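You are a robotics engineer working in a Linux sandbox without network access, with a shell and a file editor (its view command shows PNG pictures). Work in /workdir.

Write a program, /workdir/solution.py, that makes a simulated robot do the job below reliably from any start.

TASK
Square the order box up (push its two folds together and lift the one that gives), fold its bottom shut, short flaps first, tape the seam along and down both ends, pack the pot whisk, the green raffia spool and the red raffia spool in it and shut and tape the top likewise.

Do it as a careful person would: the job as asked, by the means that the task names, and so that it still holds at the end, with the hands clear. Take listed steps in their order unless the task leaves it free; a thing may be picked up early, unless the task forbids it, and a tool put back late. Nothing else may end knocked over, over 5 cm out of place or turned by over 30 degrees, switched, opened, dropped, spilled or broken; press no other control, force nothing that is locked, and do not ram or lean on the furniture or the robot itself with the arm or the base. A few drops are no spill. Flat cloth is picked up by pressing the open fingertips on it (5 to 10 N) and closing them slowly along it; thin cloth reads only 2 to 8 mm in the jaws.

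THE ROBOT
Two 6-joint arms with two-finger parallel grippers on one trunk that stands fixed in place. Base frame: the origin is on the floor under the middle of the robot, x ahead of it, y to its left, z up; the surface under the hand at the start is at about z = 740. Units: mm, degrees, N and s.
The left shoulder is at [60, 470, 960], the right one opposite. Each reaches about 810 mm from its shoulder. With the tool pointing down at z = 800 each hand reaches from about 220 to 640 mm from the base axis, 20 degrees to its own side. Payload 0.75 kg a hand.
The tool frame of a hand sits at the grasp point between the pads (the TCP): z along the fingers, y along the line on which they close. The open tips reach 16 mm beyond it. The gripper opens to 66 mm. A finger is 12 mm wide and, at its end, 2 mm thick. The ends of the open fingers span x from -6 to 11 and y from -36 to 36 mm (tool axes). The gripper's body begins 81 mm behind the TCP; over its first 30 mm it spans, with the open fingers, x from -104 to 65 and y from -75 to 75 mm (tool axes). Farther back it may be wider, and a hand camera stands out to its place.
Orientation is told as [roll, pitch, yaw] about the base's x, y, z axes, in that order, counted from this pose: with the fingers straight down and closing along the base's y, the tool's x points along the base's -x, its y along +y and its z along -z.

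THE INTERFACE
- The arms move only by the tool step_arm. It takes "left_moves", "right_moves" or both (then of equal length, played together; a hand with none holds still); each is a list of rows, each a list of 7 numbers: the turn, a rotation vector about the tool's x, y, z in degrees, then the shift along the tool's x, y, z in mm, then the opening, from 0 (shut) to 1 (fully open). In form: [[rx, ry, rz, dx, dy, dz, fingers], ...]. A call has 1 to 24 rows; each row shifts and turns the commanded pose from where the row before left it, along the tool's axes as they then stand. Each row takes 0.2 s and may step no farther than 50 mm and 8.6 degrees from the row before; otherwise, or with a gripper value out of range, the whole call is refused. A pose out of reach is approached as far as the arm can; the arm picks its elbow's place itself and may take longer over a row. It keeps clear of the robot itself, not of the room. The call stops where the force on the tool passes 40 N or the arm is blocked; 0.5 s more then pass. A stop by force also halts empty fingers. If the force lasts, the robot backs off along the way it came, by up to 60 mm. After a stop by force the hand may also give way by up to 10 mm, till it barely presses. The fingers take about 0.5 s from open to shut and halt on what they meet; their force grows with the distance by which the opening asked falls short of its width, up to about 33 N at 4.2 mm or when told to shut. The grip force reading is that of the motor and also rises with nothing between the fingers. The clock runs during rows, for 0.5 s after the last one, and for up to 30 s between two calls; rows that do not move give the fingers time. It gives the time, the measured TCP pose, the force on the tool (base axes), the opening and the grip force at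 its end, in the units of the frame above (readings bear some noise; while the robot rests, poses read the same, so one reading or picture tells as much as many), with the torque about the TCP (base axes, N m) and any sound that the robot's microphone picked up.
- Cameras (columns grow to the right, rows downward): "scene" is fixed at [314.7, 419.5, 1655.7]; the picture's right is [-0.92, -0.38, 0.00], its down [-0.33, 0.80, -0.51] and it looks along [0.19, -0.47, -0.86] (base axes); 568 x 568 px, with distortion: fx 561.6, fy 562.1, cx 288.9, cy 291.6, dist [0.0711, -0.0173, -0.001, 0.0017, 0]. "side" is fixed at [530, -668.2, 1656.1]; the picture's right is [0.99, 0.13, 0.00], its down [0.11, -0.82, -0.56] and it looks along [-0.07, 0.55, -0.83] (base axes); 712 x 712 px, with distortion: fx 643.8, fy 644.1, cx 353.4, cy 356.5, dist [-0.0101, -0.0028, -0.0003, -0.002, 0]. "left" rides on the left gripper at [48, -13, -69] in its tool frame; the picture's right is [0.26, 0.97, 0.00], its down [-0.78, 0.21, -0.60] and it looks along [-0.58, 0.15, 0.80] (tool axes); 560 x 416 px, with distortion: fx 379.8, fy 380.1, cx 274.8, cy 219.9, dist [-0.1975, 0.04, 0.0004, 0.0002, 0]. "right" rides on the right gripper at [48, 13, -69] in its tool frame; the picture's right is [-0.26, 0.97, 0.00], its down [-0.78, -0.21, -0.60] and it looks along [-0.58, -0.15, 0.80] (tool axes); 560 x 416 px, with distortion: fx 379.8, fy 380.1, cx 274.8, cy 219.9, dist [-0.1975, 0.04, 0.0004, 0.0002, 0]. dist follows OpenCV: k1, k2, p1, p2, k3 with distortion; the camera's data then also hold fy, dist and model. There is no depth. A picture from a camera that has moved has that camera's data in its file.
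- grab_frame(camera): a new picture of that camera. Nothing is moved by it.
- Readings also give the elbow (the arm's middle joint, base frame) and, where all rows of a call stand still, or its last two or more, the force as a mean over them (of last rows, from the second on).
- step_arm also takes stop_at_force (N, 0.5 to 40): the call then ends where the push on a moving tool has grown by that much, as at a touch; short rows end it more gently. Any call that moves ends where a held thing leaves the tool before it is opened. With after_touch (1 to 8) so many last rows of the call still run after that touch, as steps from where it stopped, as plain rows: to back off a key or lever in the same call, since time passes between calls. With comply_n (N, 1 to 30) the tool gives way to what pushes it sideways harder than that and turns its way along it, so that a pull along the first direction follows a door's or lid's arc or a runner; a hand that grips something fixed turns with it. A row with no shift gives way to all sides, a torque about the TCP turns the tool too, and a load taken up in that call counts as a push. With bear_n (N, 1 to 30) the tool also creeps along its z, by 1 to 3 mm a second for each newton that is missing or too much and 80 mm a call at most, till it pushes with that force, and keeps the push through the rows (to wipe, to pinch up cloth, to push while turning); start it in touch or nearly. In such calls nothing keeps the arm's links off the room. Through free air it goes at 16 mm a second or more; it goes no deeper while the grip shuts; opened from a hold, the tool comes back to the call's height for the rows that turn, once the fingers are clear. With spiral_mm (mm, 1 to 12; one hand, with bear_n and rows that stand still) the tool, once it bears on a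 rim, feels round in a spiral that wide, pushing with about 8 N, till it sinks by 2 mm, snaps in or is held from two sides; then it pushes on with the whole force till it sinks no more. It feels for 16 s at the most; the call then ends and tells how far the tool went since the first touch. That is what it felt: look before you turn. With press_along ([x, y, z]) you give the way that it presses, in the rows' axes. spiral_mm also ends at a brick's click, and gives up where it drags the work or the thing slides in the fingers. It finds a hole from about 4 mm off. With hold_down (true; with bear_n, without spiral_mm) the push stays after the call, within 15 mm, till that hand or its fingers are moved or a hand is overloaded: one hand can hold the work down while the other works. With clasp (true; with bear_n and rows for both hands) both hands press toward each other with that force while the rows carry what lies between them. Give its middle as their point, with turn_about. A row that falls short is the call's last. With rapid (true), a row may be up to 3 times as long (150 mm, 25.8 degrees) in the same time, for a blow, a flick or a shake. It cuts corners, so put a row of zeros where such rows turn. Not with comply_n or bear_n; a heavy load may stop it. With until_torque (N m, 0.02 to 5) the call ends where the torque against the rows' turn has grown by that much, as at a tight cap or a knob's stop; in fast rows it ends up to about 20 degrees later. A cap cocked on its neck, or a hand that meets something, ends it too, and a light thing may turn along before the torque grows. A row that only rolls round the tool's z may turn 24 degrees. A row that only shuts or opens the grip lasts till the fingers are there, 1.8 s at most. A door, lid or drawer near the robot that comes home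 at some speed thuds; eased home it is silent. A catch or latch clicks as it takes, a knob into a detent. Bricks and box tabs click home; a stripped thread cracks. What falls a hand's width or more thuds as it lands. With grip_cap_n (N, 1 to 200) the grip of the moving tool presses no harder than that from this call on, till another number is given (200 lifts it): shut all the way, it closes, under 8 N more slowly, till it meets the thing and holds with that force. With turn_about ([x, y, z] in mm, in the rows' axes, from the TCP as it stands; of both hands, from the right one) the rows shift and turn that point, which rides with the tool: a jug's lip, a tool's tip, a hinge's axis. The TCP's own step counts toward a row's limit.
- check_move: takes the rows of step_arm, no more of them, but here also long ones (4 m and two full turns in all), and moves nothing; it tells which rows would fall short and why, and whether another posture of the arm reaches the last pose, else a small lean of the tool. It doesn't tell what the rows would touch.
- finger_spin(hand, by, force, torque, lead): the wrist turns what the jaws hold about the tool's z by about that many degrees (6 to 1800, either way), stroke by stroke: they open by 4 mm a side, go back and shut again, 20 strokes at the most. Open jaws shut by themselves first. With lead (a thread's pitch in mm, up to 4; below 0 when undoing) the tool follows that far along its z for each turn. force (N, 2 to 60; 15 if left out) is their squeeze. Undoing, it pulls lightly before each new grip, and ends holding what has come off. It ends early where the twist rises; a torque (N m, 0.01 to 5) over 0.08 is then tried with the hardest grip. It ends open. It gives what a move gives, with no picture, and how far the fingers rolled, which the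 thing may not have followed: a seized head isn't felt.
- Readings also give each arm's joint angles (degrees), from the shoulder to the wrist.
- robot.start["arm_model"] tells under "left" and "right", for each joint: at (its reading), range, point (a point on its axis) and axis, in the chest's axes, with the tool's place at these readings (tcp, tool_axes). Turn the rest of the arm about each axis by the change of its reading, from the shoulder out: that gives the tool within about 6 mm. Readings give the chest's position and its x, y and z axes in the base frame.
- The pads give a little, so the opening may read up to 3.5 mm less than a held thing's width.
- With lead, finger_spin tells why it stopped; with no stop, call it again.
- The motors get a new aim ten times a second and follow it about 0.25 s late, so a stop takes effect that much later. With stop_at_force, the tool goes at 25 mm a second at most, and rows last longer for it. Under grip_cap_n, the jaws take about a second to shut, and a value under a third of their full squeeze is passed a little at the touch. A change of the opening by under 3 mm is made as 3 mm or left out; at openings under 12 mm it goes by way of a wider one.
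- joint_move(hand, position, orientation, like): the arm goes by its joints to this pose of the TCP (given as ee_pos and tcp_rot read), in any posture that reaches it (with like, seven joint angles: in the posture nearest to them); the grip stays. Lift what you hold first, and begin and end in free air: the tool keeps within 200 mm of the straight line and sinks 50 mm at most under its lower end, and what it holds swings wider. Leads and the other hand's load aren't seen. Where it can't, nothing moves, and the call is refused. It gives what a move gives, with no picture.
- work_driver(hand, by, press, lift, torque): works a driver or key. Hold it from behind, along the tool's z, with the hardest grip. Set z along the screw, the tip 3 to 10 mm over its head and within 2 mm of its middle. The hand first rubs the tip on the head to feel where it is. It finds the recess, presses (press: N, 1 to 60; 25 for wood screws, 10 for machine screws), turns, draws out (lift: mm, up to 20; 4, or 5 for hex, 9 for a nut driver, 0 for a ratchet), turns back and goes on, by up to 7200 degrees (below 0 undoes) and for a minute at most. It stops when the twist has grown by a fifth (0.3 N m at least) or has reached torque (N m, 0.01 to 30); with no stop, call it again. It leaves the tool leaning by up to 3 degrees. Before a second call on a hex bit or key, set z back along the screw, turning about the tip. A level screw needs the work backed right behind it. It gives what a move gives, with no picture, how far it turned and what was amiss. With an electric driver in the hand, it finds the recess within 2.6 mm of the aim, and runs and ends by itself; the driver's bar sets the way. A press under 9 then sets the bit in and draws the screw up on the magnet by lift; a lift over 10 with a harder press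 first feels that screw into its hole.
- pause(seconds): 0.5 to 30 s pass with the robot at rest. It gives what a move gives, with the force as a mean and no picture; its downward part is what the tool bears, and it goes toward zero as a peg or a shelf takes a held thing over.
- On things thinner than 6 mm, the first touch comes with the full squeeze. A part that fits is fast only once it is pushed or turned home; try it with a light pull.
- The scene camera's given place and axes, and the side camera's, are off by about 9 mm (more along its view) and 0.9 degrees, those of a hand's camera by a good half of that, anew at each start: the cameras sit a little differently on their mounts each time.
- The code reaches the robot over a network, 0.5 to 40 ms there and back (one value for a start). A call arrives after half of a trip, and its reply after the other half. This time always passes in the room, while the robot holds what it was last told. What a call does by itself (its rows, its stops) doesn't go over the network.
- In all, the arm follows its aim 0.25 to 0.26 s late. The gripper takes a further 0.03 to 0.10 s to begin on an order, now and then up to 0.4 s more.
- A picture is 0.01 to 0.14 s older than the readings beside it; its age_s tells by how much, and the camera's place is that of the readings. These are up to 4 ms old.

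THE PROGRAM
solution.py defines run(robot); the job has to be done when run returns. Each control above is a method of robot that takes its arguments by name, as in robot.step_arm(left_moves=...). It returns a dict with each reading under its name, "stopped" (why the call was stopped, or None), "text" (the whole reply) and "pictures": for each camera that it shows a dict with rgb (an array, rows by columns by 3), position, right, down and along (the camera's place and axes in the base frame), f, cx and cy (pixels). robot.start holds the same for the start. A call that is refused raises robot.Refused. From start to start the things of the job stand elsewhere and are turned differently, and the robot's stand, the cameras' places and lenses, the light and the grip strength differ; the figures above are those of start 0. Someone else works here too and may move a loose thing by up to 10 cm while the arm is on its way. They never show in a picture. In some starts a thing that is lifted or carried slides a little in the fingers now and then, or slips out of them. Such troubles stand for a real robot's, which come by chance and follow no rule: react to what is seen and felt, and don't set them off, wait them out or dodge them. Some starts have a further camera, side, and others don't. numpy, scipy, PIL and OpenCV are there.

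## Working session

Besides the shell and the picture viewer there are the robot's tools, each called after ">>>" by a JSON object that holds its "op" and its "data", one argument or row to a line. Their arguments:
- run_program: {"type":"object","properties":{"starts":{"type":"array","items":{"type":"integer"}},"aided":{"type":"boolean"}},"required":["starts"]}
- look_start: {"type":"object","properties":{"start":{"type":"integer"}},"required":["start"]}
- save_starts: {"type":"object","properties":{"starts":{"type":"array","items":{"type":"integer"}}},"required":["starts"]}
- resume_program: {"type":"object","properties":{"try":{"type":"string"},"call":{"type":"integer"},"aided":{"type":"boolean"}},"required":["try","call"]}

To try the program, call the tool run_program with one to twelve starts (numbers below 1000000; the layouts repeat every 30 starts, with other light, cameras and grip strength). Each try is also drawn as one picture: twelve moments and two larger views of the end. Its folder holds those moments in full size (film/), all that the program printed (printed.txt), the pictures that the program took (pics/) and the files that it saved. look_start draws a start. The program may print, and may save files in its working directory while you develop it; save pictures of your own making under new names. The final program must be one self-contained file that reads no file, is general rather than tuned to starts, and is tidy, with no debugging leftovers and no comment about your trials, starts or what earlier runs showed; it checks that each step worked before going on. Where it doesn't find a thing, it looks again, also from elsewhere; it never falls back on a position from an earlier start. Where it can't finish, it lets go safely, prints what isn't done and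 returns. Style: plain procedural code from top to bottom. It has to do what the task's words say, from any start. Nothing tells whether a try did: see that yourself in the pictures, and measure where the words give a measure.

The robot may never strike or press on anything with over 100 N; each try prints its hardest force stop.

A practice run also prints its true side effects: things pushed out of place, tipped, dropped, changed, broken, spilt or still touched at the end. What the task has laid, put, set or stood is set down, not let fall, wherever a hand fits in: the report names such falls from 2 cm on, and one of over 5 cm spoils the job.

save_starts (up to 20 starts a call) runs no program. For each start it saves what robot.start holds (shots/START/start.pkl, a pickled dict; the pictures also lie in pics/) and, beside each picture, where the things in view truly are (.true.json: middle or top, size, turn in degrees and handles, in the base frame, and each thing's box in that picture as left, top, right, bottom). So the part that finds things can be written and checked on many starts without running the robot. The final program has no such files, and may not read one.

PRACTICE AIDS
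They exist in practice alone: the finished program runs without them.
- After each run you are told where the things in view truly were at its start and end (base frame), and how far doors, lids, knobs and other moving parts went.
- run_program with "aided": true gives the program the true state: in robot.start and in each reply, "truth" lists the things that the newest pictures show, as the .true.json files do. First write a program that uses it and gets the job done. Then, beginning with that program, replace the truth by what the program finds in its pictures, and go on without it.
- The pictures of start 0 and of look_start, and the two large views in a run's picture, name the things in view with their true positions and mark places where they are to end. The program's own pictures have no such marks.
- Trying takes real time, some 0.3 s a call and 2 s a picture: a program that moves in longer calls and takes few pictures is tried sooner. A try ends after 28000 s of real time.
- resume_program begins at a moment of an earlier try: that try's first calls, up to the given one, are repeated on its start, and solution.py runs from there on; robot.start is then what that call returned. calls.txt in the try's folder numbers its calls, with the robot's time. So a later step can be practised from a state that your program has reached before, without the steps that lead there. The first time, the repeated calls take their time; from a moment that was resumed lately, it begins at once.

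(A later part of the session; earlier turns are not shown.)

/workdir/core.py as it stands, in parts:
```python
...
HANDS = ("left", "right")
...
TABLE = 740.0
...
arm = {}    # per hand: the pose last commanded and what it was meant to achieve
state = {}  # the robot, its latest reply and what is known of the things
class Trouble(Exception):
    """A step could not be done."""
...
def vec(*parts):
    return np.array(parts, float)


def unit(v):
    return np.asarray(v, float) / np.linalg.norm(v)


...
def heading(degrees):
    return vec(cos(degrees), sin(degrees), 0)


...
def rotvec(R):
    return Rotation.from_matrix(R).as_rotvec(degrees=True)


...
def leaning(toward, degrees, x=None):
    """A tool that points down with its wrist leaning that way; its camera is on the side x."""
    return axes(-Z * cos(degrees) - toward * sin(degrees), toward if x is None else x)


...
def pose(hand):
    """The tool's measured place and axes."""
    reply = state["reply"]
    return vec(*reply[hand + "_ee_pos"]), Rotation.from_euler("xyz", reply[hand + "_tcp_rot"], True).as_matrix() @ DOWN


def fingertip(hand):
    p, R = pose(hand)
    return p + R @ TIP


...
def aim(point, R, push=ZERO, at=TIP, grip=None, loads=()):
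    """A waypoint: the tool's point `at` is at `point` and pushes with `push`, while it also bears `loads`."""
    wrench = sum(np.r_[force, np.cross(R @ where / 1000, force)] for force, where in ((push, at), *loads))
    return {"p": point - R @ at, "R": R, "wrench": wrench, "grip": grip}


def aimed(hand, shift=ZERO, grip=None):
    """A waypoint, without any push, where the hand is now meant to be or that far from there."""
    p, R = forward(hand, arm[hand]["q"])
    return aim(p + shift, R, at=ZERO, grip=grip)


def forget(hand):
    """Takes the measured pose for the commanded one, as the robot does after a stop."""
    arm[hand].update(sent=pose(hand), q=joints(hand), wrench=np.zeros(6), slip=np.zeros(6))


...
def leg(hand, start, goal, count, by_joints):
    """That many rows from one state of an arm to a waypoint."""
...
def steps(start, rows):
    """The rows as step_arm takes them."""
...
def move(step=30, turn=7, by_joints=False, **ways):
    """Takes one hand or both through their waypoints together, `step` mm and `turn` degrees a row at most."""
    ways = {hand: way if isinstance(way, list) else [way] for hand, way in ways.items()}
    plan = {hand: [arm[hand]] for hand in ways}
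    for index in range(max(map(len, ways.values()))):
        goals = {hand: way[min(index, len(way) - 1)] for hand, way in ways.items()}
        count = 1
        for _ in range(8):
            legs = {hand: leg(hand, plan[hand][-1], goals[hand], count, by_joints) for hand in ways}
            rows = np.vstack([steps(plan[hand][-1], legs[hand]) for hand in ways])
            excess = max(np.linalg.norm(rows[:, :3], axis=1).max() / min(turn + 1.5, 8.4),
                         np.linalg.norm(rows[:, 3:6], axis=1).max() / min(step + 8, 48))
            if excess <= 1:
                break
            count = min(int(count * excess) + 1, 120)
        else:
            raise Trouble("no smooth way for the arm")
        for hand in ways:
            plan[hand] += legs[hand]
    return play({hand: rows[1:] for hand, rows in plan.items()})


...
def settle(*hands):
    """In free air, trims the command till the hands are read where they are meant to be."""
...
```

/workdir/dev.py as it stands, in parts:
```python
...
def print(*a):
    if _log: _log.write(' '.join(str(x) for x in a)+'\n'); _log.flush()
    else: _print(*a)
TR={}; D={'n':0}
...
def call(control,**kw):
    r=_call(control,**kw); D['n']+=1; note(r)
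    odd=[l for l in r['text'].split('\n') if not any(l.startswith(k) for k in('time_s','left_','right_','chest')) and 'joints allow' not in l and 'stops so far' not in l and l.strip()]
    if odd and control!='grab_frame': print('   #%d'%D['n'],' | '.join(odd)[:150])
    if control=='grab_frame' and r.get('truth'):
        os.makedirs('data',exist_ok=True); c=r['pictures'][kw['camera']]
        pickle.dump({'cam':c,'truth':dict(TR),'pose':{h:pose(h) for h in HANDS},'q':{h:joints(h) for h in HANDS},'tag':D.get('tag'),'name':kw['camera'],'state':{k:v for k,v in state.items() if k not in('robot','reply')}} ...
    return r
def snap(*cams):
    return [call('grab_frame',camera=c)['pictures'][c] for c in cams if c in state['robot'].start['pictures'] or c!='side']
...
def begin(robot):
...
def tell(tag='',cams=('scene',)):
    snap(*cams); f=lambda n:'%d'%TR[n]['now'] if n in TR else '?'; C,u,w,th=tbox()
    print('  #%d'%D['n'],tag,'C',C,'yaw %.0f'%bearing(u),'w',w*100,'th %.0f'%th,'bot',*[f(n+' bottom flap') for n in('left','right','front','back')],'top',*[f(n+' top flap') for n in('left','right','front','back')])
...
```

>>> {"op": "run_program", "data": {
  "starts": [7],
  "aided": true
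}}

```text
start 7: the program crashed; ended at 45 s after 51 calls; force stops 0; side effects: order box left is still touched; picture: runs/034_start7/film.png
truly, at the start (base frame, mm): order box middle [418.0, -122.0, 742.0], turned -85.0 degrees; pot whisk middle [418.0, 147.0, 764.0], turned 85.0 degrees; order box inside top [364.0, -126.0, 818.0], turned -85.0 degrees; green raffia spool middle [327.0, 262.0, 768.0], turned 8.0 degrees; red raffia spool middle [539.0, 269.0, 768.0], turned 23.0 degrees; order box front bottom flap middle [320.0, -130.0, 742.0], turned to 0.0 degrees (shut 90.0, open 0.0); order box left bottom flap middle [318.0, -67.0, 748.0], turned to 0.0 degrees (shut 90.0, open 0.0); order box left wall middle [413.0, -59.0, 748.0], turned to 2.0 degrees (shut 90.0, open 0.0); order box back bottom flap middle [332.0, -279.0, 751.0], turned to 0.0 degrees (shut 90.0, open 0.0); order box back wall middle [430.0, -271.0, 751.0], turned to 178.0 degrees (shut 90.0, open 0.0); order box left top flap middle [507.0, -51.0, 748.0], turned to 0.0 degrees (shut 90.0, open 0.0); order box front top flap middle [517.0, -113.0, 742.0], turned to 0.0 degrees (shut 90.0, open 0.0); order box right bottom flap middle [341.0, -341.0, 744.0], turned to -0.0 degrees (shut 90.0, open 0.0); order box right wall middle [436.0, -334.0, 744.0], turned to 2.0 degrees (shut 90.0, open 0.0); order box back top flap middle [529.0, -263.0, 751.0], turned to 0.0 degrees (shut 90.0, open 0.0); order box right top flap middle [530.0, -326.0, 744.0], turned to -0.0 degrees (shut 90.0, open 0.0)
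truly, at the end (base frame, mm): order box middle [418.0, -103.0, 742.0], turned -85.0 degrees; pot whisk middle [418.0, 147.0, 764.0], turned 85.0 degrees; order box inside top [364.0, -108.0, 818.0], turned -85.0 degrees; green raffia spool middle [327.0, 262.0, 768.0], turned 8.0 degrees; red raffia spool middle [539.0, 269.0, 768.0], turned 23.0 degrees; order box left wall middle [413.0, -41.0, 748.0], turned to 2.0 degrees (shut 90.0, open 0.0); order box right wall middle [436.0, -315.0, 744.0], turned to 2.0 degrees (shut 90.0, open 0.0); order box right bottom flap middle [341.0, -323.0, 744.0], turned to -0.1 degrees (shut 90.0, open 0.0); order box left top flap middle [508.0, -33.0, 748.0], turned to 0.0 degrees (shut 90.0, open 0.0); order box left bottom flap middle [319.0, -49.0, 748.0], turned to 0.0 degrees (shut 90.0, open 0.0); order box right top flap middle [531.0, -307.0, 744.0], turned to -0.1 degrees (shut 90.0, open 0.0); red tape gun middle [460.0, -536.0, 769.0], turned 4.0 degrees; order box back wall middle [431.0, -253.0, 751.0], turned to 178.0 degrees (shut 90.0, open 0.0); order box back bottom flap middle [332.0, -261.0, 751.0], turned to 0.0 degrees (shut 90.0, open 0.0); order box front top flap middle [517.0, -95.0, 742.0], turned to 0.0 degrees (shut 90.0, open 0.0); order box front bottom flap middle [320.0, -111.0, 742.0], turned to 0.0 degrees (shut 90.0, open 0.0)
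truly, parts that move: order box front bottom flap turns from 90 (shut) to 0 (open) degrees: 0 at the start, 0 to 0 on the way, 0 at the end; order box left bottom flap turns from 90 (shut) to 0 (open) degrees: 0 at the start, 0 to 0 on the way, 0 at the end; order box left wall turns from 90 (shut) to 0 (open) degrees: 2 at the start, 2 to 9.1 on the way, 2 at the end; order box back bottom flap turns from 90 (shut) to 0 (open) degrees: 0 at the start, 0 to 0 on the way, 0 at the end; order box back wall turns from 90 (shut) to 0 (open) degrees: 178 at the start, 170.9 to 178 on the way, 178 at the end; order box left top flap turns from 90 (shut) to 0 (open) degrees: 0 at the start, 0 to 0 on the way, 0 at the end; order box front top flap turns from 90 (shut) to 0 (open) degrees: 0 at the start, 0 to 0 on the way, 0 at the end; order box right bottom flap turns from 90 (shut) to 0 (open) degrees: -0 at the start, -0.1 to -0 on the way, -0.1 at the end
Traceback (most recent call last):
  File "solution.py", line 355, in run
    for a in ((17,-8,'u','u',6),(30,-8,'u','u',10),(32,-8,'v','v',10),(32,8,'v','v',10),(32,25,'v','v',10)): trial(*a)
                                                                                                             ~~~~~^^^^
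  File "solution.py", line 351, in trial
    move(**both(0,8),step=5); move(**both(0,0),step=5); move(left=aimed('left',Z*60-u*15),right=aimed('right',Z*60+u*15))
    ~~~~^^^^^^^^^^^^^^^^^^^^
  File "solution.py", line 238, in move
    raise Trouble("no smooth way for the arm")
<run_path>.Trouble: no smooth way for the arm
```

```bash
cd /workdir && ./L 220
```

```text
/workdir/runs/034_start7/
17 -8 u u 6 738.4322477606777 739.6604900145401
    in th 2.0 z742 shift -12 L [2 6 -0] [-6 20 7] R [13 1 2] [-2 -14 -5]
    up th 2.0 z747 shift -12 L [3 6 -0] [-5 19 6] R [13 2 18] [1 -12 -7]
    15 th 2.0 z747 shift -11 L [2 6 -0] [-3 20 7] R [12 2 19] [8 -15 -6]
    18 th 2.0 z748 shift -11 L [3 6 -0] [-5 25 8] R [12 2 20] [-1 -20 -3]
    21 th 9.1 z742 shift -11 L [3 6 -0] [-8 32 6] R [11 3 20] [6 -20 -4]
  #27 after C [425 -184 739] yaw -85 w [-100 -9 0] th 2 bot 0 0 0 0 top 0 0 0 0
30 -8 u u 10 738.54236365445 739.4636767863635
    in th 2.0 z742 shift -10 L [0 6 -0] [-5 19 12] R [13 2 3] [-2 -15 2]
    up th 2.0 z744 shift -9 L [1 4 -0] [-6 18 10] R [12 -1 12] [2 -12 -8]
    15 th 2.0 z745 shift -8 L [0 4 -0] [-6 23 12] R [11 0 13] [2 -17 -6]
    18 th 2.0 z745 shift -8 L [1 6 -0] [-4 23 9] R [11 1 14] [2 -20 -6]
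    21 th 2.0 z745 shift -8 L [1 6 0] [-6 29 12] R [11 1 15] [3 -23 -5]
   #49 stopped in row 1 (right hand): the arm was blocked (hand on something outside); the commanded pose is now the measured one
    24 th 2.0 z742 shift -8 L [1 5 1] [-5 4 2] R [11 1 15] [2 0 -0]
```

```bash
cd /workdir && cat > e1.py <<'EOF'
def trial(ll,rl,mode,down=7):
    snap('scene'); b=TR['order box']; c=np.array(b['centre']); c[2]=740; u=heading(b['yaw']); v=np.cross(Z,u)
    A,B=c-u*138-v*10,c+u*137-v*10
    RL=leaning(-u,ll,-u); RR=leaning(u,rl,-u)
    move(left=aim(A-u*18+Z*70,RL,grip=0),right=aim(B+u*176+Z*70,RR,grip=0),by_joints=True)
    move(left=aim(A-u*18+Z*22,RL),right=aim(B+u*176+Z*22,RR),step=15); settle(*HANDS)
    move(left=aim(A-u*16-Z*9,RL),right=aim(B+u*172-Z*9,RR),step=6)
    A=A+Z*(fingertip('left')[2]-TABLE); B=B+Z*(fingertip('right')[2]-TABLE)
    def both(h,F):
        P=B+u*158+Z*h; d=unit(P-A)
        return dict(left=aim(A-u*3,RL,d*F-Z*down),right=aim(P,RR,-d*F+Z*(1 if h else -3)))
    def show(tag):
        snap('scene'); c2=np.array(TR['order box']['centre']); l=fingertip('left'); r=fingertip('right')
        dev=lambda h:'dev%.0f/%.0f'%(np.linalg.norm(arm[h]['sent'][0]-pose(h)[0]),np.linalg.norm(rotvec(arm[h]['sent'][1]@pose(h)[1].T)))
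        print('   ',tag,'th %.1f z%.0f shift %.0f'%(TR['left wall']['now'],c2[2],(c2-c)@u),'L',vec((l-c2)@u+138,(l-A)@v,(l-A)[2]),vec(*state['reply']['left_force']),dev('left'),'R',vec((r-c2)@u-287,(r-B)@v,(r-B)[2]),vec(*state['reply']['right_force']),dev('right'))
    print(ll,rl,mode,A[2],B[2])
    move(**both(0,0),step=5); move(**both(0,12),step=5); move(**both(18,12),step=5); show('up')
    for F in (15,18,21,24,27,30,33):
        if mode=='plain': ok=move(**both(18,F),step=5)
        if mode=='left': ok=move(left=both(18,2*F-12)['left'],step=5)
        if mode=='bear':
            r=call('step_arm',right_moves=[[0,0,0,0,0,0,0]]*8,bear_n=min(F,30),press_along=list(pose('right')[1].T@-u),hold_down=True); ok=not r['stopped']
        show(F)
        if TR['left wall']['now']>6 or not ok or (fingertip('right')-fingertip('left'))@u<410: break
    for h in HANDS: forget(h)
    move(left=aimed('left',Z*60-u*25),right=aimed('right',Z*60+u*35))
    tell('after')
def run(robot):
    begin(robot)
    for a in ((17,-8,'plain'),(17,10,'plain'),(30,-8,'plain'),(30,-8,'left'),(30,-8,'bear')):
        try: trial(*a)
        except Exception as e: print('EXC',e); break
EOF
./mk dev.py e1.py
```

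```text
(no output)
```

>>> {"op": "run_program", "data": {
  "starts": [7],
  "aided": true
}}

```text
start 7: the program ran to its end; ended at 65 s after 81 calls; force stops 3, the hardest at 40 N; side effects: none; picture: runs/035_start7/film.png
truly, at the start (base frame, mm): order box middle [418.0, -122.0, 742.0], turned -85.0 degrees; pot whisk middle [418.0, 147.0, 764.0], turned 85.0 degrees; order box inside top [364.0, -126.0, 818.0], turned -85.0 degrees; green raffia spool middle [327.0, 262.0, 768.0], turned 8.0 degrees; red raffia spool middle [539.0, 269.0, 768.0], turned 23.0 degrees; order box front bottom flap middle [320.0, -130.0, 742.0], turned to 0.0 degrees (shut 90.0, open 0.0); order box left bottom flap middle [318.0, -67.0, 748.0], turned to 0.0 degrees (shut 90.0, open 0.0); order box left wall middle [413.0, -59.0, 748.0], turned to 2.0 degrees (shut 90.0, open 0.0); order box back bottom flap middle [332.0, -279.0, 751.0], turned to 0.0 degrees (shut 90.0, open 0.0); order box back wall middle [430.0, -271.0, 751.0], turned to 178.0 degrees (shut 90.0, open 0.0); order box left top flap middle [507.0, -51.0, 748.0], turned to 0.0 degrees (shut 90.0, open 0.0); order box front top flap middle [517.0, -113.0, 742.0], turned to 0.0 degrees (shut 90.0, open 0.0); order box right bottom flap middle [341.0, -341.0, 744.0], turned to -0.0 degrees (shut 90.0, open 0.0); order box right wall middle [436.0, -334.0, 744.0], turned to 2.0 degrees (shut 90.0, open 0.0); order box back top flap middle [529.0, -263.0, 751.0], turned to 0.0 degrees (shut 90.0, open 0.0); order box right top flap middle [530.0, -326.0, 744.0], turned to -0.0 degrees (shut 90.0, open 0.0)
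truly, at the end (base frame, mm): order box middle [366.0, -110.0, 742.0], turned -75.0 degrees; pot whisk middle [418.0, 147.0, 764.0], turned 85.0 degrees; order box inside top [314.0, -124.0, 818.0], turned -75.0 degrees; green raffia spool middle [327.0, 262.0, 768.0], turned 8.0 degrees; red raffia spool middle [539.0, 269.0, 768.0], turned 23.0 degrees; order box left wall middle [351.0, -49.0, 754.0], turned to 6.1 degrees (shut 90.0, open 0.0); order box right wall middle [420.0, -316.0, 750.0], turned to 6.1 degrees (shut 90.0, open 0.0); order box left bottom flap middle [259.0, -73.0, 754.0], turned to -0.2 degrees (shut 90.0, open 0.0); red tape gun middle [460.0, -536.0, 769.0], turned 4.0 degrees; order box left top flap middle [442.0, -25.0, 754.0], turned to -0.3 degrees (shut 90.0, open 0.0); order box right bottom flap middle [328.0, -339.0, 750.0], turned to 0.4 degrees (shut 90.0, open 0.0); order box right top flap middle [512.0, -292.0, 750.0], turned to 0.4 degrees (shut 90.0, open 0.0); order box back wall middle [404.0, -255.0, 762.0], turned to 173.9 degrees (shut 90.0, open 0.0); order box front bottom flap middle [271.0, -135.0, 742.0], turned to 0.5 degrees (shut 90.0, open 0.0); order box back bottom flap middle [308.0, -279.0, 762.0], turned to 0.0 degrees (shut 90.0, open 0.0); order box back top flap middle [500.0, -230.0, 762.0], turned to 0.0 degrees (shut 90.0, open 0.0)
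truly, parts that move: order box front bottom flap turns from 90 (shut) to 0 (open) degrees: 0 at the start, 0 to 0.6 on the way, 0.5 at the end; order box left bottom flap turns from 90 (shut) to 0 (open) degrees: 0 at the start, -0.2 to 0 on the way, -0.2 at the end; order box left wall turns from 90 (shut) to 0 (open) degrees: 2 at the start, 2 to 9.6 on the way, 6.1 at the end; order box back bottom flap turns from 90 (shut) to 0 (open) degrees: 0 at the start, 0 to 0 on the way, 0 at the end; order box back wall turns from 90 (shut) to 0 (open) degrees: 178 at the start, 170.4 to 178 on the way, 173.9 at the end; order box left top flap turns from 90 (shut) to 0 (open) degrees: 0 at the start, -0.3 to 0 on the way, -0.3 at the end; order box front top flap turns from 90 (shut) to 0 (open) degrees: 0 at the start, 0 to 0.8 on the way, 0.6 at the end; order box right bottom flap turns from 90 (shut) to 0 (open) degrees: -0 at the start, -0 to 0.4 on the way, 0.4 at the end
```

```bash
cd /workdir && ./L 220
```

```text
/workdir/runs/035_start7/
17 -8 plain 738.3240366099521 739.5596214765351
    up th 2.0 z747 shift -10 L [2 6 -0] [-5 19 7] dev41/4 R [12 1 19] [1 -11 -8] dev30/4
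    15 th 2.0 z748 shift -9 L [2 7 -0] [2 14 8] dev49/5 R [12 1 20] [6 -13 -7] dev36/4
    18 th 2.0 z748 shift -9 L [3 7 -0] [-3 22 6] dev57/5 R [12 1 21] [-1 -16 -5] dev42/5
    21 th 3.8 z746 shift -9 L [3 7 -0] [-12 35 7] dev66/6 R [12 1 21] [2 -19 -4] dev49/6
    24 th 9.4 z742 shift -8 L [3 6 -0] [-9 35 6] dev73/7 R [10 1 21] [1 -24 -2] dev56/7
   #21 stopped in row 4 (left hand): the force on the tool passed its limit at 40 N (the readings are from after the stop); the commanded pose is now the mea
  #22 after C [418 -190 737] yaw -82 w [-99 -14 0] th 4 bot 0 0 0 0 top 0 0 0 0
17 10 plain 738.8238272079552 741.5528942567362
    up th 9.2 z742 shift -7 L [2 2 0] [-7 18 4] dev30/3 R [9 -5 16] [3 -10 -6] dev22/3
    15 th 9.6 z742 shift -6 L [2 2 -0] [-4 20 6] dev36/3 R [9 -5 17] [5 -12 -5] dev29/3
  #37 after C [399 -191 739] yaw -79 w [-98 -19 0] th 2 bot 0 0 0 0 top 0 0 0 0
30 -8 plain 739.5158602240888 739.7557350323611
    up th 8.0 z742 shift -1 L [1 -1 1] [-6 22 16] dev9/2 R [12 -4 17] [4 -18 -6] dev13/2
    15 th 8.2 z742 shift -1 L [2 -1 1] [-8 26 16] dev4/1 R [12 -4 17] [5 -22 -4] dev19/3
  #52 after C [396 -179 734] yaw -79 w [-98 -19 0] th 6 bot 0 0 0 0 top 0 0 0 0
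30 -8 left 739.4998101131484 747.4373453524648
    up th 2.8 z748 shift 9 L [2 -23 4] [-4 6 3] dev30/3 R [-58 0 20] [0 -0 -8] dev47/6
    15 th 3.3 z750 shift 15 L [2 -28 7] [-3 7 1] dev30/3 R [-64 0 20] [-0 -0 -7] dev47/6
  #67 after C [391 -196 738] yaw -75 w [-96 -26 13] th 3 bot 0 0 0 0 top 0 0 0 0
   #73 stopped in row 3 (left hand): the force on the tool passed its limit at 40 N (the readings are from after the stop); the commanded pose is now the mea
30 -8 bear 740.4858605536929 740.1641833078119
   #74 stopped in row 2 (left hand): the force on the tool passed its limit at 40 N (the readings are from after the stop); the commanded pose is now the mea
    up th 7.0 z742 shift -2 L [1 3 0] [-7 16 11] dev12/1 R [14 -5 10] [5 -11 -7] dev31/3
    15 th 7.8 z742 shift -2 L [1 3 0] [-7 16 11] dev12/1 R [13 -4 12] [7 -16 -5] dev30/5
  #81 after C [385 -180 734] yaw -75 w [-97 -26 0] th 6 bot 0 0 0 0 top 0 0 0 0
```

```bash
cd /workdir && cat > e1.py <<'EOF'
def trial(ll,rl,down=6):
    call('pause',seconds=3); snap('scene'); b=TR['order box']; c=np.array(b['centre']); c[2]=740; u=heading(b['yaw']); v=np.cross(Z,u); th0=TR['left wall']['now']
    A,B=c-u*138-v*10,c+u*137-v*10
    RL=leaning(-u,ll,-u); RR=leaning(u,rl,-u)
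    move(left=aim(A-u*18+Z*70,RL,grip=0),right=aim(B+u*176+Z*70,RR,grip=0),by_joints=True)
    move(left=aim(A-u*18+Z*22,RL),right=aim(B+u*176+Z*22,RR),step=15); settle(*HANDS)
    move(left=aim(A-u*16-Z*7,RL),right=aim(B+u*172-Z*7,RR),step=6)
    A=A+Z*(fingertip('left')[2]-TABLE); B=B+Z*(fingertip('right')[2]-TABLE)
    def both(h,F):
        P=B+u*161+Z*h; d=unit(P-A)
        return dict(left=aim(A,RL,d*F*0.8-Z*down),right=aim(P,RR,-d*F+Z*(1 if h else -2)))
    out=[]
    def show(tag):
        snap('scene'); c2=np.array(TR['order box']['centre']); l=fingertip('left'); r=fingertip('right')
        out.append('%s: th%.1f z%.0f L%.0f/%.0f R%.0f/%.0f/%.0f'%(tag,TR['left wall']['now'],c2[2],(l-c2)@u+138,state['reply']['left_force'][1],(r-c2)@u-287,(r-B)[2],state['reply']['right_force'][1]))
    move(**both(0,0),step=5); move(**both(0,9),step=5); move(**both(18,9),step=5)
    for F in (9,12,15,18,21,24):
        ok=move(**both(18,F),step=5); call('pause',seconds=1.5); show(F)
        if TR['left wall']['now']>4 or not ok or (fingertip('right')-fingertip('left'))@u<405: break
    print(ll,rl,'th0',th0,'shift %.0f'%((np.array(TR['order box']['centre'])-c)@u),' | '.join(out[-3:]))
    move(**both(0,4),step=8); move(**both(0,0),step=8); move(left=aimed('left',Z*60-u*15),right=aimed('right',Z*60+u*15))
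def run(robot):
    begin(robot)
    for a in ((17,10),(17,-8),(17,25),(8,10),(26,10),(17,42),(17,0),(17,18)):
        try: trial(*a)
        except Exception as e: print('EXC',e); break
EOF
./mk dev.py e1.py
```

```text
(no output)
```

>>> {"op": "run_program", "data": {
  "starts": [7],
  "aided": true
}}

```text
start 7: the program ran to its end; ended at 162 s after 149 calls; force stops 5, the hardest at 46 N; side effects: order gun is still touched; picture: runs/036_start7/film.png
truly, at the start (base frame, mm): order box middle [418.0, -122.0, 742.0], turned -85.0 degrees; pot whisk middle [418.0, 147.0, 764.0], turned 85.0 degrees; order box inside top [364.0, -126.0, 818.0], turned -85.0 degrees; green raffia spool middle [327.0, 262.0, 768.0], turned 8.0 degrees; red raffia spool middle [539.0, 269.0, 768.0], turned 23.0 degrees; order box front bottom flap middle [320.0, -130.0, 742.0], turned to 0.0 degrees (shut 90.0, open 0.0); order box left bottom flap middle [318.0, -67.0, 748.0], turned to 0.0 degrees (shut 90.0, open 0.0); order box left wall middle [413.0, -59.0, 748.0], turned to 2.0 degrees (shut 90.0, open 0.0); order box back bottom flap middle [332.0, -279.0, 751.0], turned to 0.0 degrees (shut 90.0, open 0.0); order box back wall middle [430.0, -271.0, 751.0], turned to 178.0 degrees (shut 90.0, open 0.0); order box left top flap middle [507.0, -51.0, 748.0], turned to 0.0 degrees (shut 90.0, open 0.0); order box front top flap middle [517.0, -113.0, 742.0], turned to 0.0 degrees (shut 90.0, open 0.0); order box right bottom flap middle [341.0, -341.0, 744.0], turned to -0.0 degrees (shut 90.0, open 0.0); order box right wall middle [436.0, -334.0, 744.0], turned to 2.0 degrees (shut 90.0, open 0.0); order box back top flap middle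 [529.0, -263.0, 751.0], turned to 0.0 degrees (shut 90.0, open 0.0); order box right top flap middle [530.0, -326.0, 744.0], turned to -0.0 degrees (shut 90.0, open 0.0)
truly, at the end (base frame, mm): order box middle [418.0, -80.0, 742.0], turned -86.0 degrees; pot whisk middle [418.0, 147.0, 764.0], turned 85.0 degrees; order box inside top [364.0, -84.0, 818.0], turned -86.0 degrees; green raffia spool middle [327.0, 262.0, 768.0], turned 8.0 degrees; red raffia spool middle [539.0, 269.0, 768.0], turned 23.0 degrees; order box left wall middle [413.0, -17.0, 748.0], turned to 2.0 degrees (shut 90.0, open 0.0); order box right wall middle [434.0, -292.0, 744.0], turned to 2.0 degrees (shut 90.0, open 0.0); order box left bottom flap middle [319.0, -24.0, 748.0], turned to 0.0 degrees (shut 90.0, open 0.0); order box right bottom flap middle [339.0, -299.0, 744.0], turned to -0.1 degrees (shut 90.0, open 0.0); red tape gun middle [463.0, -537.0, 769.0], turned 3.0 degrees; order box left top flap middle [508.0, -10.0, 748.0], turned to 0.0 degrees (shut 90.0, open 0.0); order box right top flap middle [529.0, -284.0, 744.0], turned to -0.1 degrees (shut 90.0, open 0.0); order box back wall middle [429.0, -229.0, 751.0], turned to 178.0 degrees (shut 90.0, open 0.0); order box front bottom flap middle [320.0, -87.0, 742.0], turned to 0.0 degrees (shut 90.0, open 0.0); order box back bottom flap middle [331.0, -237.0, 751.0], turned to 0.1 degrees (shut 90.0, open 0.0); order box front top flap middle [517.0, -72.0, 742.0], turned to 0.0 degrees (shut 90.0, open 0.0)
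truly, parts that move: order box front bottom flap turns from 90 (shut) to 0 (open) degrees: 0 at the start, 0 to 0 on the way, 0 at the end; order box left bottom flap turns from 90 (shut) to 0 (open) degrees: 0 at the start, 0 to 0 on the way, 0 at the end; order box left wall turns from 90 (shut) to 0 (open) degrees: 2 at the start, 2 to 8.7 on the way, 2 at the end; order box back bottom flap turns from 90 (shut) to 0 (open) degrees: 0 at the start, 0 to 0.1 on the way, 0.1 at the end; order box back wall turns from 90 (shut) to 0 (open) degrees: 178 at the start, 171.3 to 178 on the way, 178 at the end; order box left top flap turns from 90 (shut) to 0 (open) degrees: 0 at the start, 0 to 0 on the way, 0 at the end; order box front top flap turns from 90 (shut) to 0 (open) degrees: 0 at the start, 0 to 0 on the way, 0 at the end; order box right bottom flap turns from 90 (shut) to 0 (open) degrees: -0 at the start, -0.1 to -0 on the way, -0.1 at the end
```

```bash
cd /workdir && ./L 220
```

```text
/workdir/runs/036_start7/
17 10 th0 2.0 shift -6 15: th2.0 z747 L3/23 R10/18/-13 | 18: th2.0 z747 L3/18 R10/18/-14 | 21: th8.7 z742 L2/20 R9/19/-19
   #38 stopped in row 2 (left hand): the force on the tool passed its limit at 40 N (the readings are from after the stop); the commanded pose is now the mea
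17 -8 th0 2.0 shift -21 9: th2.0 z748 L23/6 R12/22/-2 | 12: th2.0 z748 L31/3 R13/22/-4 | 15: th2.0 z748 L38/7 R12/22/-5
   #59 stopped in row 3 (right hand): the force on the tool passed its limit at 40 N (the readings are from after the stop); the commanded pose is now the me
   #60 stopped in row 2 (left hand): the force on the tool passed its limit at 40 N (the readings are from after the stop); the commanded pose is now the mea
17 25 th0 2.0 shift -3 18: th2.1 z748 L3/23 R11/18/-17 | 21: th2.1 z748 L3/27 R11/18/-21 | 24: th2.1 z748 L3/28 R11/18/-24
8 10 th0 2.0 shift -5 18: th2.0 z747 L3/20 R11/18/-16 | 21: th2.0 z747 L3/13 R11/18/-18 | 24: th2.0 z747 L3/16 R10/18/-22
   #121 stopped in row 2 (left hand): the force on the tool passed its limit at 40 N (the readings are from after the stop); the commanded pose is now the mea
26 10 th0 2.0 shift -1 18: th2.0 z748 L1/22 R10/21/-17 | 21: th2.0 z748 L1/23 R10/21/-19 | 24: th2.0 z748 L1/24 R10/22/-23
   #149 stopped in row 1 (right hand): the force on the tool passed its limit at 46 N (the readings are from after the stop); the commanded pose is now the me
EXC no smooth way for the arm
```

```bash
cd /workdir && python3 -c "
import json
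for t in json.load(open('shots/10/pics/000_scene.true.json')) if True else []:
    print(t)
" | cut -c1-420 | head -30; sed -n 30,42p runs/036*/calls.txt | cut -c1-250; sed -n 57,62p runs/036*/calls.txt | cut -c1-250
```

```text
time_s
things
30 33.4 s step_arm
31 34.5 s step_arm
32 38.1 s pause
33 38.1 s grab_frame
34 39.3 s step_arm
35 40.9 s step_arm
36 41.6 s step_arm
37 42.8 s step_arm
38 43.8 s step_arm
39 45.4 s step_arm
40 46.4 s step_arm
41 47.1 s step_arm
42 49.1 s pause
57 65.1 s step_arm
58 65.8 s step_arm
59 67.5 s step_arm
60 69.0 s step_arm
61 70.5 s step_arm
62 71.6 s step_arm
```

```bash
cd /workdir && python3 -c "
import json
for t in json.load(open('shots/10/pics/000_scene.true.json'))['things']:
    if 'box' in t['name']: print({k:v for k,v in t.items() if k not in ('box',)})
" | cut -c1-330; ./Y 3 480 036 scene 6,7,8 420 -120 742 300
```

```text
{'name': 'order box', 'centre': [475.0, -135.0, 742.0], 'size': [275.0, 121.0, 4.0], 'yaw': -90.0, 'tilt': 0, 'foot_top_z': [740.0, 743.0]}
{'name': 'order box inside', 'top': [420.0, -135.0, 818.0], 'size': [263.0, 138.0], 'yaw': -90.0}
{'name': 'order box left bottom flap', 'centre': [380.0, -72.0, 748.0], 'handles': [[350.0, -96.0, 749.0]], 'moves': 'turns', 'axis': [0.0, -1.0, 0.03], 'pivot': [418.0, -72.0, 748.0], 'now': 0.0, 'shut_open': [90.0, 0.0]}
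{'name': 'order box front bottom flap', 'centre': [376.0, -135.0, 742.0], 'handles': [[346.0, -90.0, 742.0]], 'moves': 'turns', 'axis': [0.0, 1.0, 0.0], 'pivot': [414.0, -135.0, 742.0], 'now': 0.0, 'shut_open': [90.0, 0.0]}
{'name': 'order box left wall', 'centre': [475.0, -72.0, 748.0], 'moves': 'turns', 'axis': [-1.0, 0.0, 0.0], 'pivot': [475.0, -147.0, 749.0], 'now': 2.0, 'shut_open': [90.0, 0.0]}
{'name': 'order box back bottom flap', 'centre': [376.0, -285.0, 751.0], 'handles': [[346.0, -330.0, 751.0]], 'moves': 'turns', 'axis': [0.0, -1.0, 0.0], 'pivot': [414.0, -285.0, 751.0], 'now': 0.0, 'shut_open': [90.0, 0.0]}
{'name': 'order box back wall', 'centre': [475.0, -285.0, 751.0], 'moves': 'turns', 'axis': [-1.0, 0.0, 0.0], 'pivot': [475.0, -422.0, 749.0], 'now': 178.0, 'shut_open': [90.0, 0.0]}
{'name': 'order box left top flap', 'centre': [570.0, -72.0, 748.0], 'handles': [[600.0, -73.0, 748.0]], 'moves': 'turns', 'axis': [0.0, 1.0, -0.03], 'pivot': [532.0, -72.0, 748.0], 'now': 0.0, 'shut_open': [90.0, 0.0]}
{'name': 'order box front top flap', 'centre': [574.0, -135.0, 742.0], 'handles': [[604.0, -135.0, 742.0]], 'moves': 'turns', 'axis': [0.0, -1.0, 0.0], 'pivot': [536.0, -135.0, 742.0], 'now': 0.0, 'shut_open': [90.0, 0.0]}
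{'name': 'order box right bottom flap', 'centre': [380.0, -348.0, 744.0], 'handles': [[350.0, -324.0, 744.0]], 'moves': 'turns', 'axis': [0.0, 1.0, -0.03], 'pivot': [418.0, -348.0, 744.0], 'now': -0.0, 'shut_open': [90.0, 0.0]}
{'name': 'order box right wall', 'centre': [475.0, -348.0, 744.0], 'moves': 'turns', 'axis': [-1.0, 0.0, 0.0], 'pivot': [475.0, -273.0, 743.0], 'now': 2.0, 'shut_open': [90.0, 0.0]}
{'name': 'order box back top flap', 'centre': [574.0, -285.0, 751.0], 'handles': [[604.0, -285.0, 751.0]], 'moves': 'turns', 'axis': [0.0, 1.0, 0.0], 'pivot': [536.0, -285.0, 751.0], 'now': 0.0, 'shut_open': [90.0, 0.0]}
{'name': 'order box right top flap', 'centre': [570.0, -348.0, 744.0], 'handles': [[600.0, -348.0, 744.0]], 'moves': 'turns', 'axis': [0.0, -1.0, 0.03], 'pivot': [532.0, -348.0, 744.0], 'now': -0.0, 'shut_open': [90.0, 0.0]}
```

View /workdir/v/a.png

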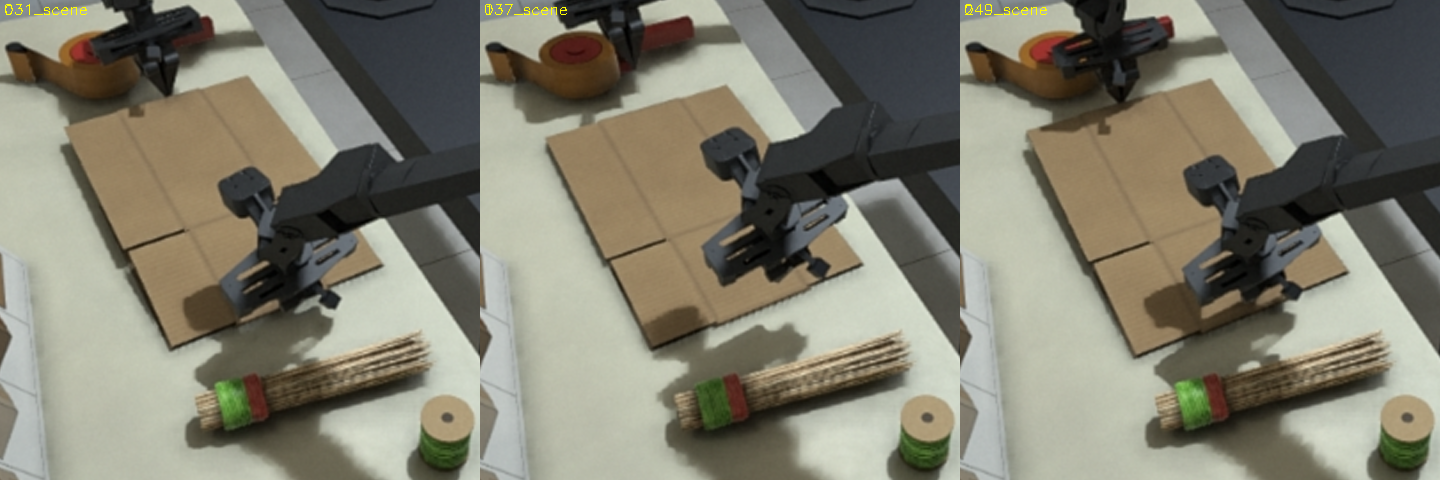

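```bash
cd /workdir && python3 - <<'EOF'
s=open('dev.py').read()
s=s.replace("""    if control=='grab_frame' and r.get""","""    if control=='step_arm' and (D.get('verbose') or r['stopped']):
        for h in HANDS:
            if h+'_moves' in kw: m=np.array(kw[h+'_moves']); print('     #%d %s rows %d sum'%(D['n'],h[0],len(m)),pose(h)[1]@m[:,3:6].sum(0),'first',pose(h)[1]@m[0,3:6],'tip',fingertip(h),'F',vec(*r[h+'_force']),'trim',arm[h]['trim']*10,'slip',arm[h]['slip']*10)
    if control=='grab_frame' and r.get""")
open('dev.py','w').write(s)
s=open('e1.py').read()
s=s.replace("for a in ((17,10),(17,-8),(17,25),(8,10),(26,10),(17,42),(17,0),(17,18)):","D['verbose']=1\n    for a in ((17,10),(17,-8)):").replace("for F in (9,12,15,18,21,24):","for F in (9,21):")
open('e1.py','w').write(s)
EOF
./mk dev.py e1.py
```

```text
(no output)
```

>>> {"op": "run_program", "data": {
  "starts": [7],
  "aided": true
}}

```text
start 7: the program ran to its end; ended at 36 s after 28 calls; force stops 1, the hardest at 40 N; side effects: none; picture: runs/037_start7/film.png
truly, at the start (base frame, mm): order box middle [418.0, -122.0, 742.0], turned -85.0 degrees; pot whisk middle [418.0, 147.0, 764.0], turned 85.0 degrees; order box inside top [364.0, -126.0, 818.0], turned -85.0 degrees; green raffia spool middle [327.0, 262.0, 768.0], turned 8.0 degrees; red raffia spool middle [539.0, 269.0, 768.0], turned 23.0 degrees; order box front bottom flap middle [320.0, -130.0, 742.0], turned to 0.0 degrees (shut 90.0, open 0.0); order box left bottom flap middle [318.0, -67.0, 748.0], turned to 0.0 degrees (shut 90.0, open 0.0); order box left wall middle [413.0, -59.0, 748.0], turned to 2.0 degrees (shut 90.0, open 0.0); order box back bottom flap middle [332.0, -279.0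, 751.0], turned to 0.0 degrees (shut 90.0, open 0.0); order box back wall middle [430.0, -271.0, 751.0], turned to 178.0 degrees (shut 90.0, open 0.0); order box left top flap middle [507.0, -51.0, 748.0], turned to 0.0 degrees (shut 90.0, open 0.0); order box front top flap middle [517.0, -113.0, 742.0], turned to 0.0 degrees (shut 90.0, open 0.0); order box right bottom flap middle [341.0, -341.0, 744.0], turned to -0.0 degrees (shut 90.0, open 0.0); order box right wall middle [436.0, -334.0, 744.0], turned to 2.0 degrees (shut 90.0, open 0.0); order box back top flap middle [529.0, -263.0, 751.0], turned to 0.0 degrees (shut 90.0, open 0.0); order box right top flap middle [530.0, -326.0, 744.0], turned to -0.0 degrees (shut 90.0, open 0.0)
truly, at the end (base frame, mm): order box middle [418.0, -115.0, 742.0], turned -85.0 degrees; pot whisk middle [418.0, 147.0, 764.0], turned 85.0 degrees; order box inside top [363.0, -119.0, 818.0], turned -85.0 degrees; green raffia spool middle [327.0, 262.0, 768.0], turned 8.0 degrees; red raffia spool middle [539.0, 269.0, 768.0], turned 23.0 degrees; order box right wall middle [435.0, -327.0, 744.0], turned to 2.0 degrees (shut 90.0, open 0.0); order box left wall middle [413.0, -52.0, 748.0], turned to 2.0 degrees (shut 90.0, open 0.0); order box right bottom flap middle [340.0, -334.0, 744.0], turned to -0.0 degrees (shut 90.0, open 0.0); red tape gun middle [460.0, -536.0, 769.0], turned 4.0 degrees; order box left bottom flap middle [318.0, -60.0, 748.0], turned to 0.0 degrees (shut 90.0, open 0.0); order box right top flap middle [530.0, -319.0, 744.0], turned to -0.0 degrees (shut 90.0, open 0.0); order box left top flap middle [508.0, -45.0, 748.0], turned to 0.0 degrees (shut 90.0, open 0.0); order box back wall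 middle [430.0, -264.0, 751.0], turned to 178.0 degrees (shut 90.0, open 0.0); order box back bottom flap middle [331.0, -272.0, 751.0], turned to 0.0 degrees (shut 90.0, open 0.0); order box back top flap middle [528.0, -256.0, 751.0], turned to 0.0 degrees (shut 90.0, open 0.0); order box front bottom flap middle [319.0, -123.0, 742.0], turned to 0.0 degrees (shut 90.0, open 0.0)
truly, parts that move: order box front bottom flap turns from 90 (shut) to 0 (open) degrees: 0 at the start, 0 to 0 on the way, 0 at the end; order box left bottom flap turns from 90 (shut) to 0 (open) degrees: 0 at the start, 0 to 0 on the way, 0 at the end; order box left wall turns from 90 (shut) to 0 (open) degrees: 2 at the start, 2 to 4.5 on the way, 2 at the end; order box back bottom flap turns from 90 (shut) to 0 (open) degrees: 0 at the start, 0 to 0 on the way, 0 at the end; order box back wall turns from 90 (shut) to 0 (open) degrees: 178 at the start, 175.5 to 178 on the way, 178 at the end; order box left top flap turns from 90 (shut) to 0 (open) degrees: 0 at the start, 0 to 0 on the way, 0 at the end; order box front top flap turns from 90 (shut) to 0 (open) degrees: 0 at the start, 0 to 0 on the way, 0 at the end; order box right bottom flap turns from 90 (shut) to 0 (open) degrees: -0 at the start, -0 to -0 on the way, -0 at the end
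```

```bash
cd /workdir && ./L 220 | grep -v ' r rows'
```

```text
/workdir/runs/037_start7/
     #5 l rows 15 sum [-8 -136 -224] first [-8 -13 -25] tip [391 35 801] F [2 -2 3] trim [0 0 0 0 0 0] slip [0 0 0 0 0 0]
     #6 l rows 3 sum [-1 1 -48] first [-0 0 -16] tip [391 36 753] F [3 -3 4] trim [0 0 0 0 0 0] slip [-10 10 10 10 -10 -10]
     #7 l rows 1 sum [8 -9 24] first [8 -9 24] tip [392 35 757] F [-1 1 -6] trim [-0 -7 -3 1 0 -4] slip [-10 10 10 10 -10 -10]
     #8 l rows 1 sum [3 -3 7] first [3 -3 7] tip [395 33 762] F [1 0 -6] trim [0 -12 -6 -2 1 2] slip [-10 -10 -3 10 -9 -10]
     #9 l rows 9 sum [-3 1 -41] first [-2 2 -12] tip [398 30 738] F [-10 10 5] trim [0 -12 -6 -2 1 2] slip [-8 -10 -10 -1 -8 10]
     #10 l rows 2 sum [-3 -11 -3] first [-2 -5 -2] tip [401 24 738] F [-13 18 11] trim [0 -12 -6 -2 1 2] slip [-3 10 -10 10 -10 -10]
     #11 l rows 2 sum [-11 -16 5] first [-5 -8 3] tip [401 20 738] F [-1 10 6] trim [0 -12 -6 -2 1 2] slip [10 10 -10 -10 10 10]
     #12 l rows 2 sum [0 -0 0] first [0 -0 0] tip [401 19 738] F [-5 13 5] trim [0 -12 -6 -2 1 2] slip [10 10 -10 -10 10 10]
     #13 l rows 1 sum [0 0 0] first [0 0 0] tip [401 19 738] F [-4 14 6] trim [0 -12 -6 -2 1 2] slip [10 10 -10 -10 10 10]
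     #16 l rows 3 sum [-15 -21 7] first [-5 -7 3] tip [401 18 738] F [-8 27 6] trim [0 -12 -6 -2 1 2] slip [10 10 -10 -10 10 10]
17 10 th0 2.0 shift -6 9: th2.0 z747 L3/13 R11/18/-6 | 21: th4.5 z745 L3/25 R10/19/-16
     #19 l rows 4 sum [21 30 -11] first [5 8 -3] tip [401 18 738] F [5 -1 3] trim [0 -12 -6 -2 1 2] slip [10 10 -10 -10 10 10]
     #20 l rows 1 sum [5 7 -2] first [5 7 -2] tip [401 18 738] F [1 2 4] trim [0 -12 -6 -2 1 2] slip [10 10 -10 -10 10 10]
     #21 l rows 3 sum [1 14 75] first [0 5 30] tip [396 28 799] F [11 -12 -6] trim [0 -12 -6 -2 1 2] slip [10 10 -10 -10 10 10]
     #24 l rows 3 sum [2 8 12] first [1 3 4] tip [398 37 811] F [11 -12 -6] trim [0 -12 -6 -2 1 2] slip [-10 -10 10 -10 10 10]
     #25 l rows 5 sum [-1 1 -59] first [-1 1 -21] tip [400 37 768] F [3 -3 5] trim [0 -12 -6 -2 1 2] slip [-10 -10 10 4 10 -10]
     #26 l rows 1 sum [-3 0 -6] first [-3 0 -6] tip [398 37 760] F [-1 1 3] trim [0 -6 -5 3 -1 -4] slip [-10 10 10 10 -10 -10]
     #27 l rows 3 sum [3 -6 -25] first [1 -2 -8] tip [398 38 738] F [-15 18 18] trim [0 -6 -5 3 -1 -4] slip [-9 10 10 10 -10 -10]
   #28 stopped in row 2 (left hand): the force on the tool passed its limit at 40 N (the readings are from after the stop); the commanded pose is now the mea
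     #28 l rows 2 sum [-4 -11 -4] first [-3 -5 -2] tip [400 33 739] F [-1 2 2] trim [0 -6 -5 3 -1 -4] slip [-3 10 -10 10 -10 -10]
EXC no smooth way for the arm
```

```bash
cd /workdir && python3 - <<'EOF'
s=open('core.py').read()
old=s[s.index("        count = 1\n"):s.index("        for hand in ways:\n            plan[hand] += legs")]
new='''        count = 2
        for _ in range(8):
            legs = {hand: leg(hand, plan[hand][-1], goals[hand], count, by_joints) for hand in ways}
            rows = np.array([steps(plan[hand][-1], legs[hand]) for hand in ways])
            turns, shifts = np.linalg.norm(rows[..., :3], axis=2), np.linalg.norm(rows[..., 3:6], axis=2)
            excess = max(turns.max() / 8.4, shifts.max() / 48, turns[:, -1].max() / turn, shifts[:, -1].max() / step)
            if excess <= 1:
                break
            count = min(int(count * excess) + 1, 120)
        else:
            raise Trouble("no smooth way for the arm")
'''
s=s.replace(old,new); open('core.py','w').write(s)
EOF
cat > e1.py <<'EOF'
def trial(ll,rl,up,down=6):
    call('pause',seconds=2); snap('scene'); b=TR['order box']; c=np.array(b['centre']); c[2]=740; u=heading(b['yaw']); v=np.cross(Z,u); th0=TR['left wall']['now']
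    A,B=c-u*138-v*10,c+u*137-v*10
    RL=leaning(-u,ll,-u); RR=leaning(u,rl,u)
    move(left=aim(A-u*14+Z*70,RL,grip=0),right=aim(B+u*178+Z*70,RR,grip=0),by_joints=True)
    move(left=aim(A-u*14+Z*20,RL),right=aim(B+u*178+Z*20,RR),step=12); settle(*HANDS)
    move(left=aim(A-u*14-Z*5,RL),right=aim(B+u*178-Z*5,RR),step=5)
    A=A+Z*(fingertip('left')[2]-TABLE); B=B+Z*(fingertip('right')[2]-TABLE)
    move(left=aim(A-u*10,RL,-Z*2),right=aim(B+u*172+Z*up,RR),step=5); settle('right'); z0=(fingertip('right')-B)[2]
    def both(h,F):
        P=B+u*159+Z*(h+up); d=unit(P-A)
        return dict(left=aim(A-u*4,RL,d*F*0.8-Z*min(down,2+F/2)),right=aim(P,RR,-d*F+Z*(1 if h else 0)))
    out=[]
    def show(tag):
        snap('scene'); c2=np.array(TR['order box']['centre']); l=fingertip('left'); r=fingertip('right')
        out.append('%s: th%.1f z%.0f L%.0f/%.0f R%.0f/%.0f/%.0f'%(tag,TR['left wall']['now'],c2[2],(l-c2)@u+138,state['reply']['left_force'][1],(r-c2)@u-287,(r-B)[2],state['reply']['right_force'][1]))
    move(**both(0,0),step=5); move(**both(0,4),step=5); z1=(fingertip('right')-B)[2]; move(**both(0,9),step=5); move(**both(16,9),step=5)
    for F in (12,15,18,21,24,27):
        ok=move(**both(16,F),step=5); call('pause',seconds=1.5); show(F)
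        if TR['left wall']['now']>3.5 or not ok or (fingertip('right')-fingertip('left'))@u<412: break
    print(ll,rl,up,'th0',th0,'z %.1f %.1f'%(z0,z1),'shift %.0f'%((np.array(TR['order box']['centre'])-c)@u),' | '.join(out[-2:]))
    move(**both(0,4),step=8); move(**both(0,0),step=8); move(left=aimed('left',Z*60-u*15),right=aimed('right',Z*60+u*15))
def run(robot):
    begin(robot)
    for a in ((17,12,6),(17,12,4),(17,12,8),(17,12,2),(13,12,6),(21,12,6),(17,-8,0),(17,20,4)):
        try: trial(*a)
        except Exception as e: print('EXC',e); break
EOF
./mk dev.py e1.py
```

```text
(no output)
```

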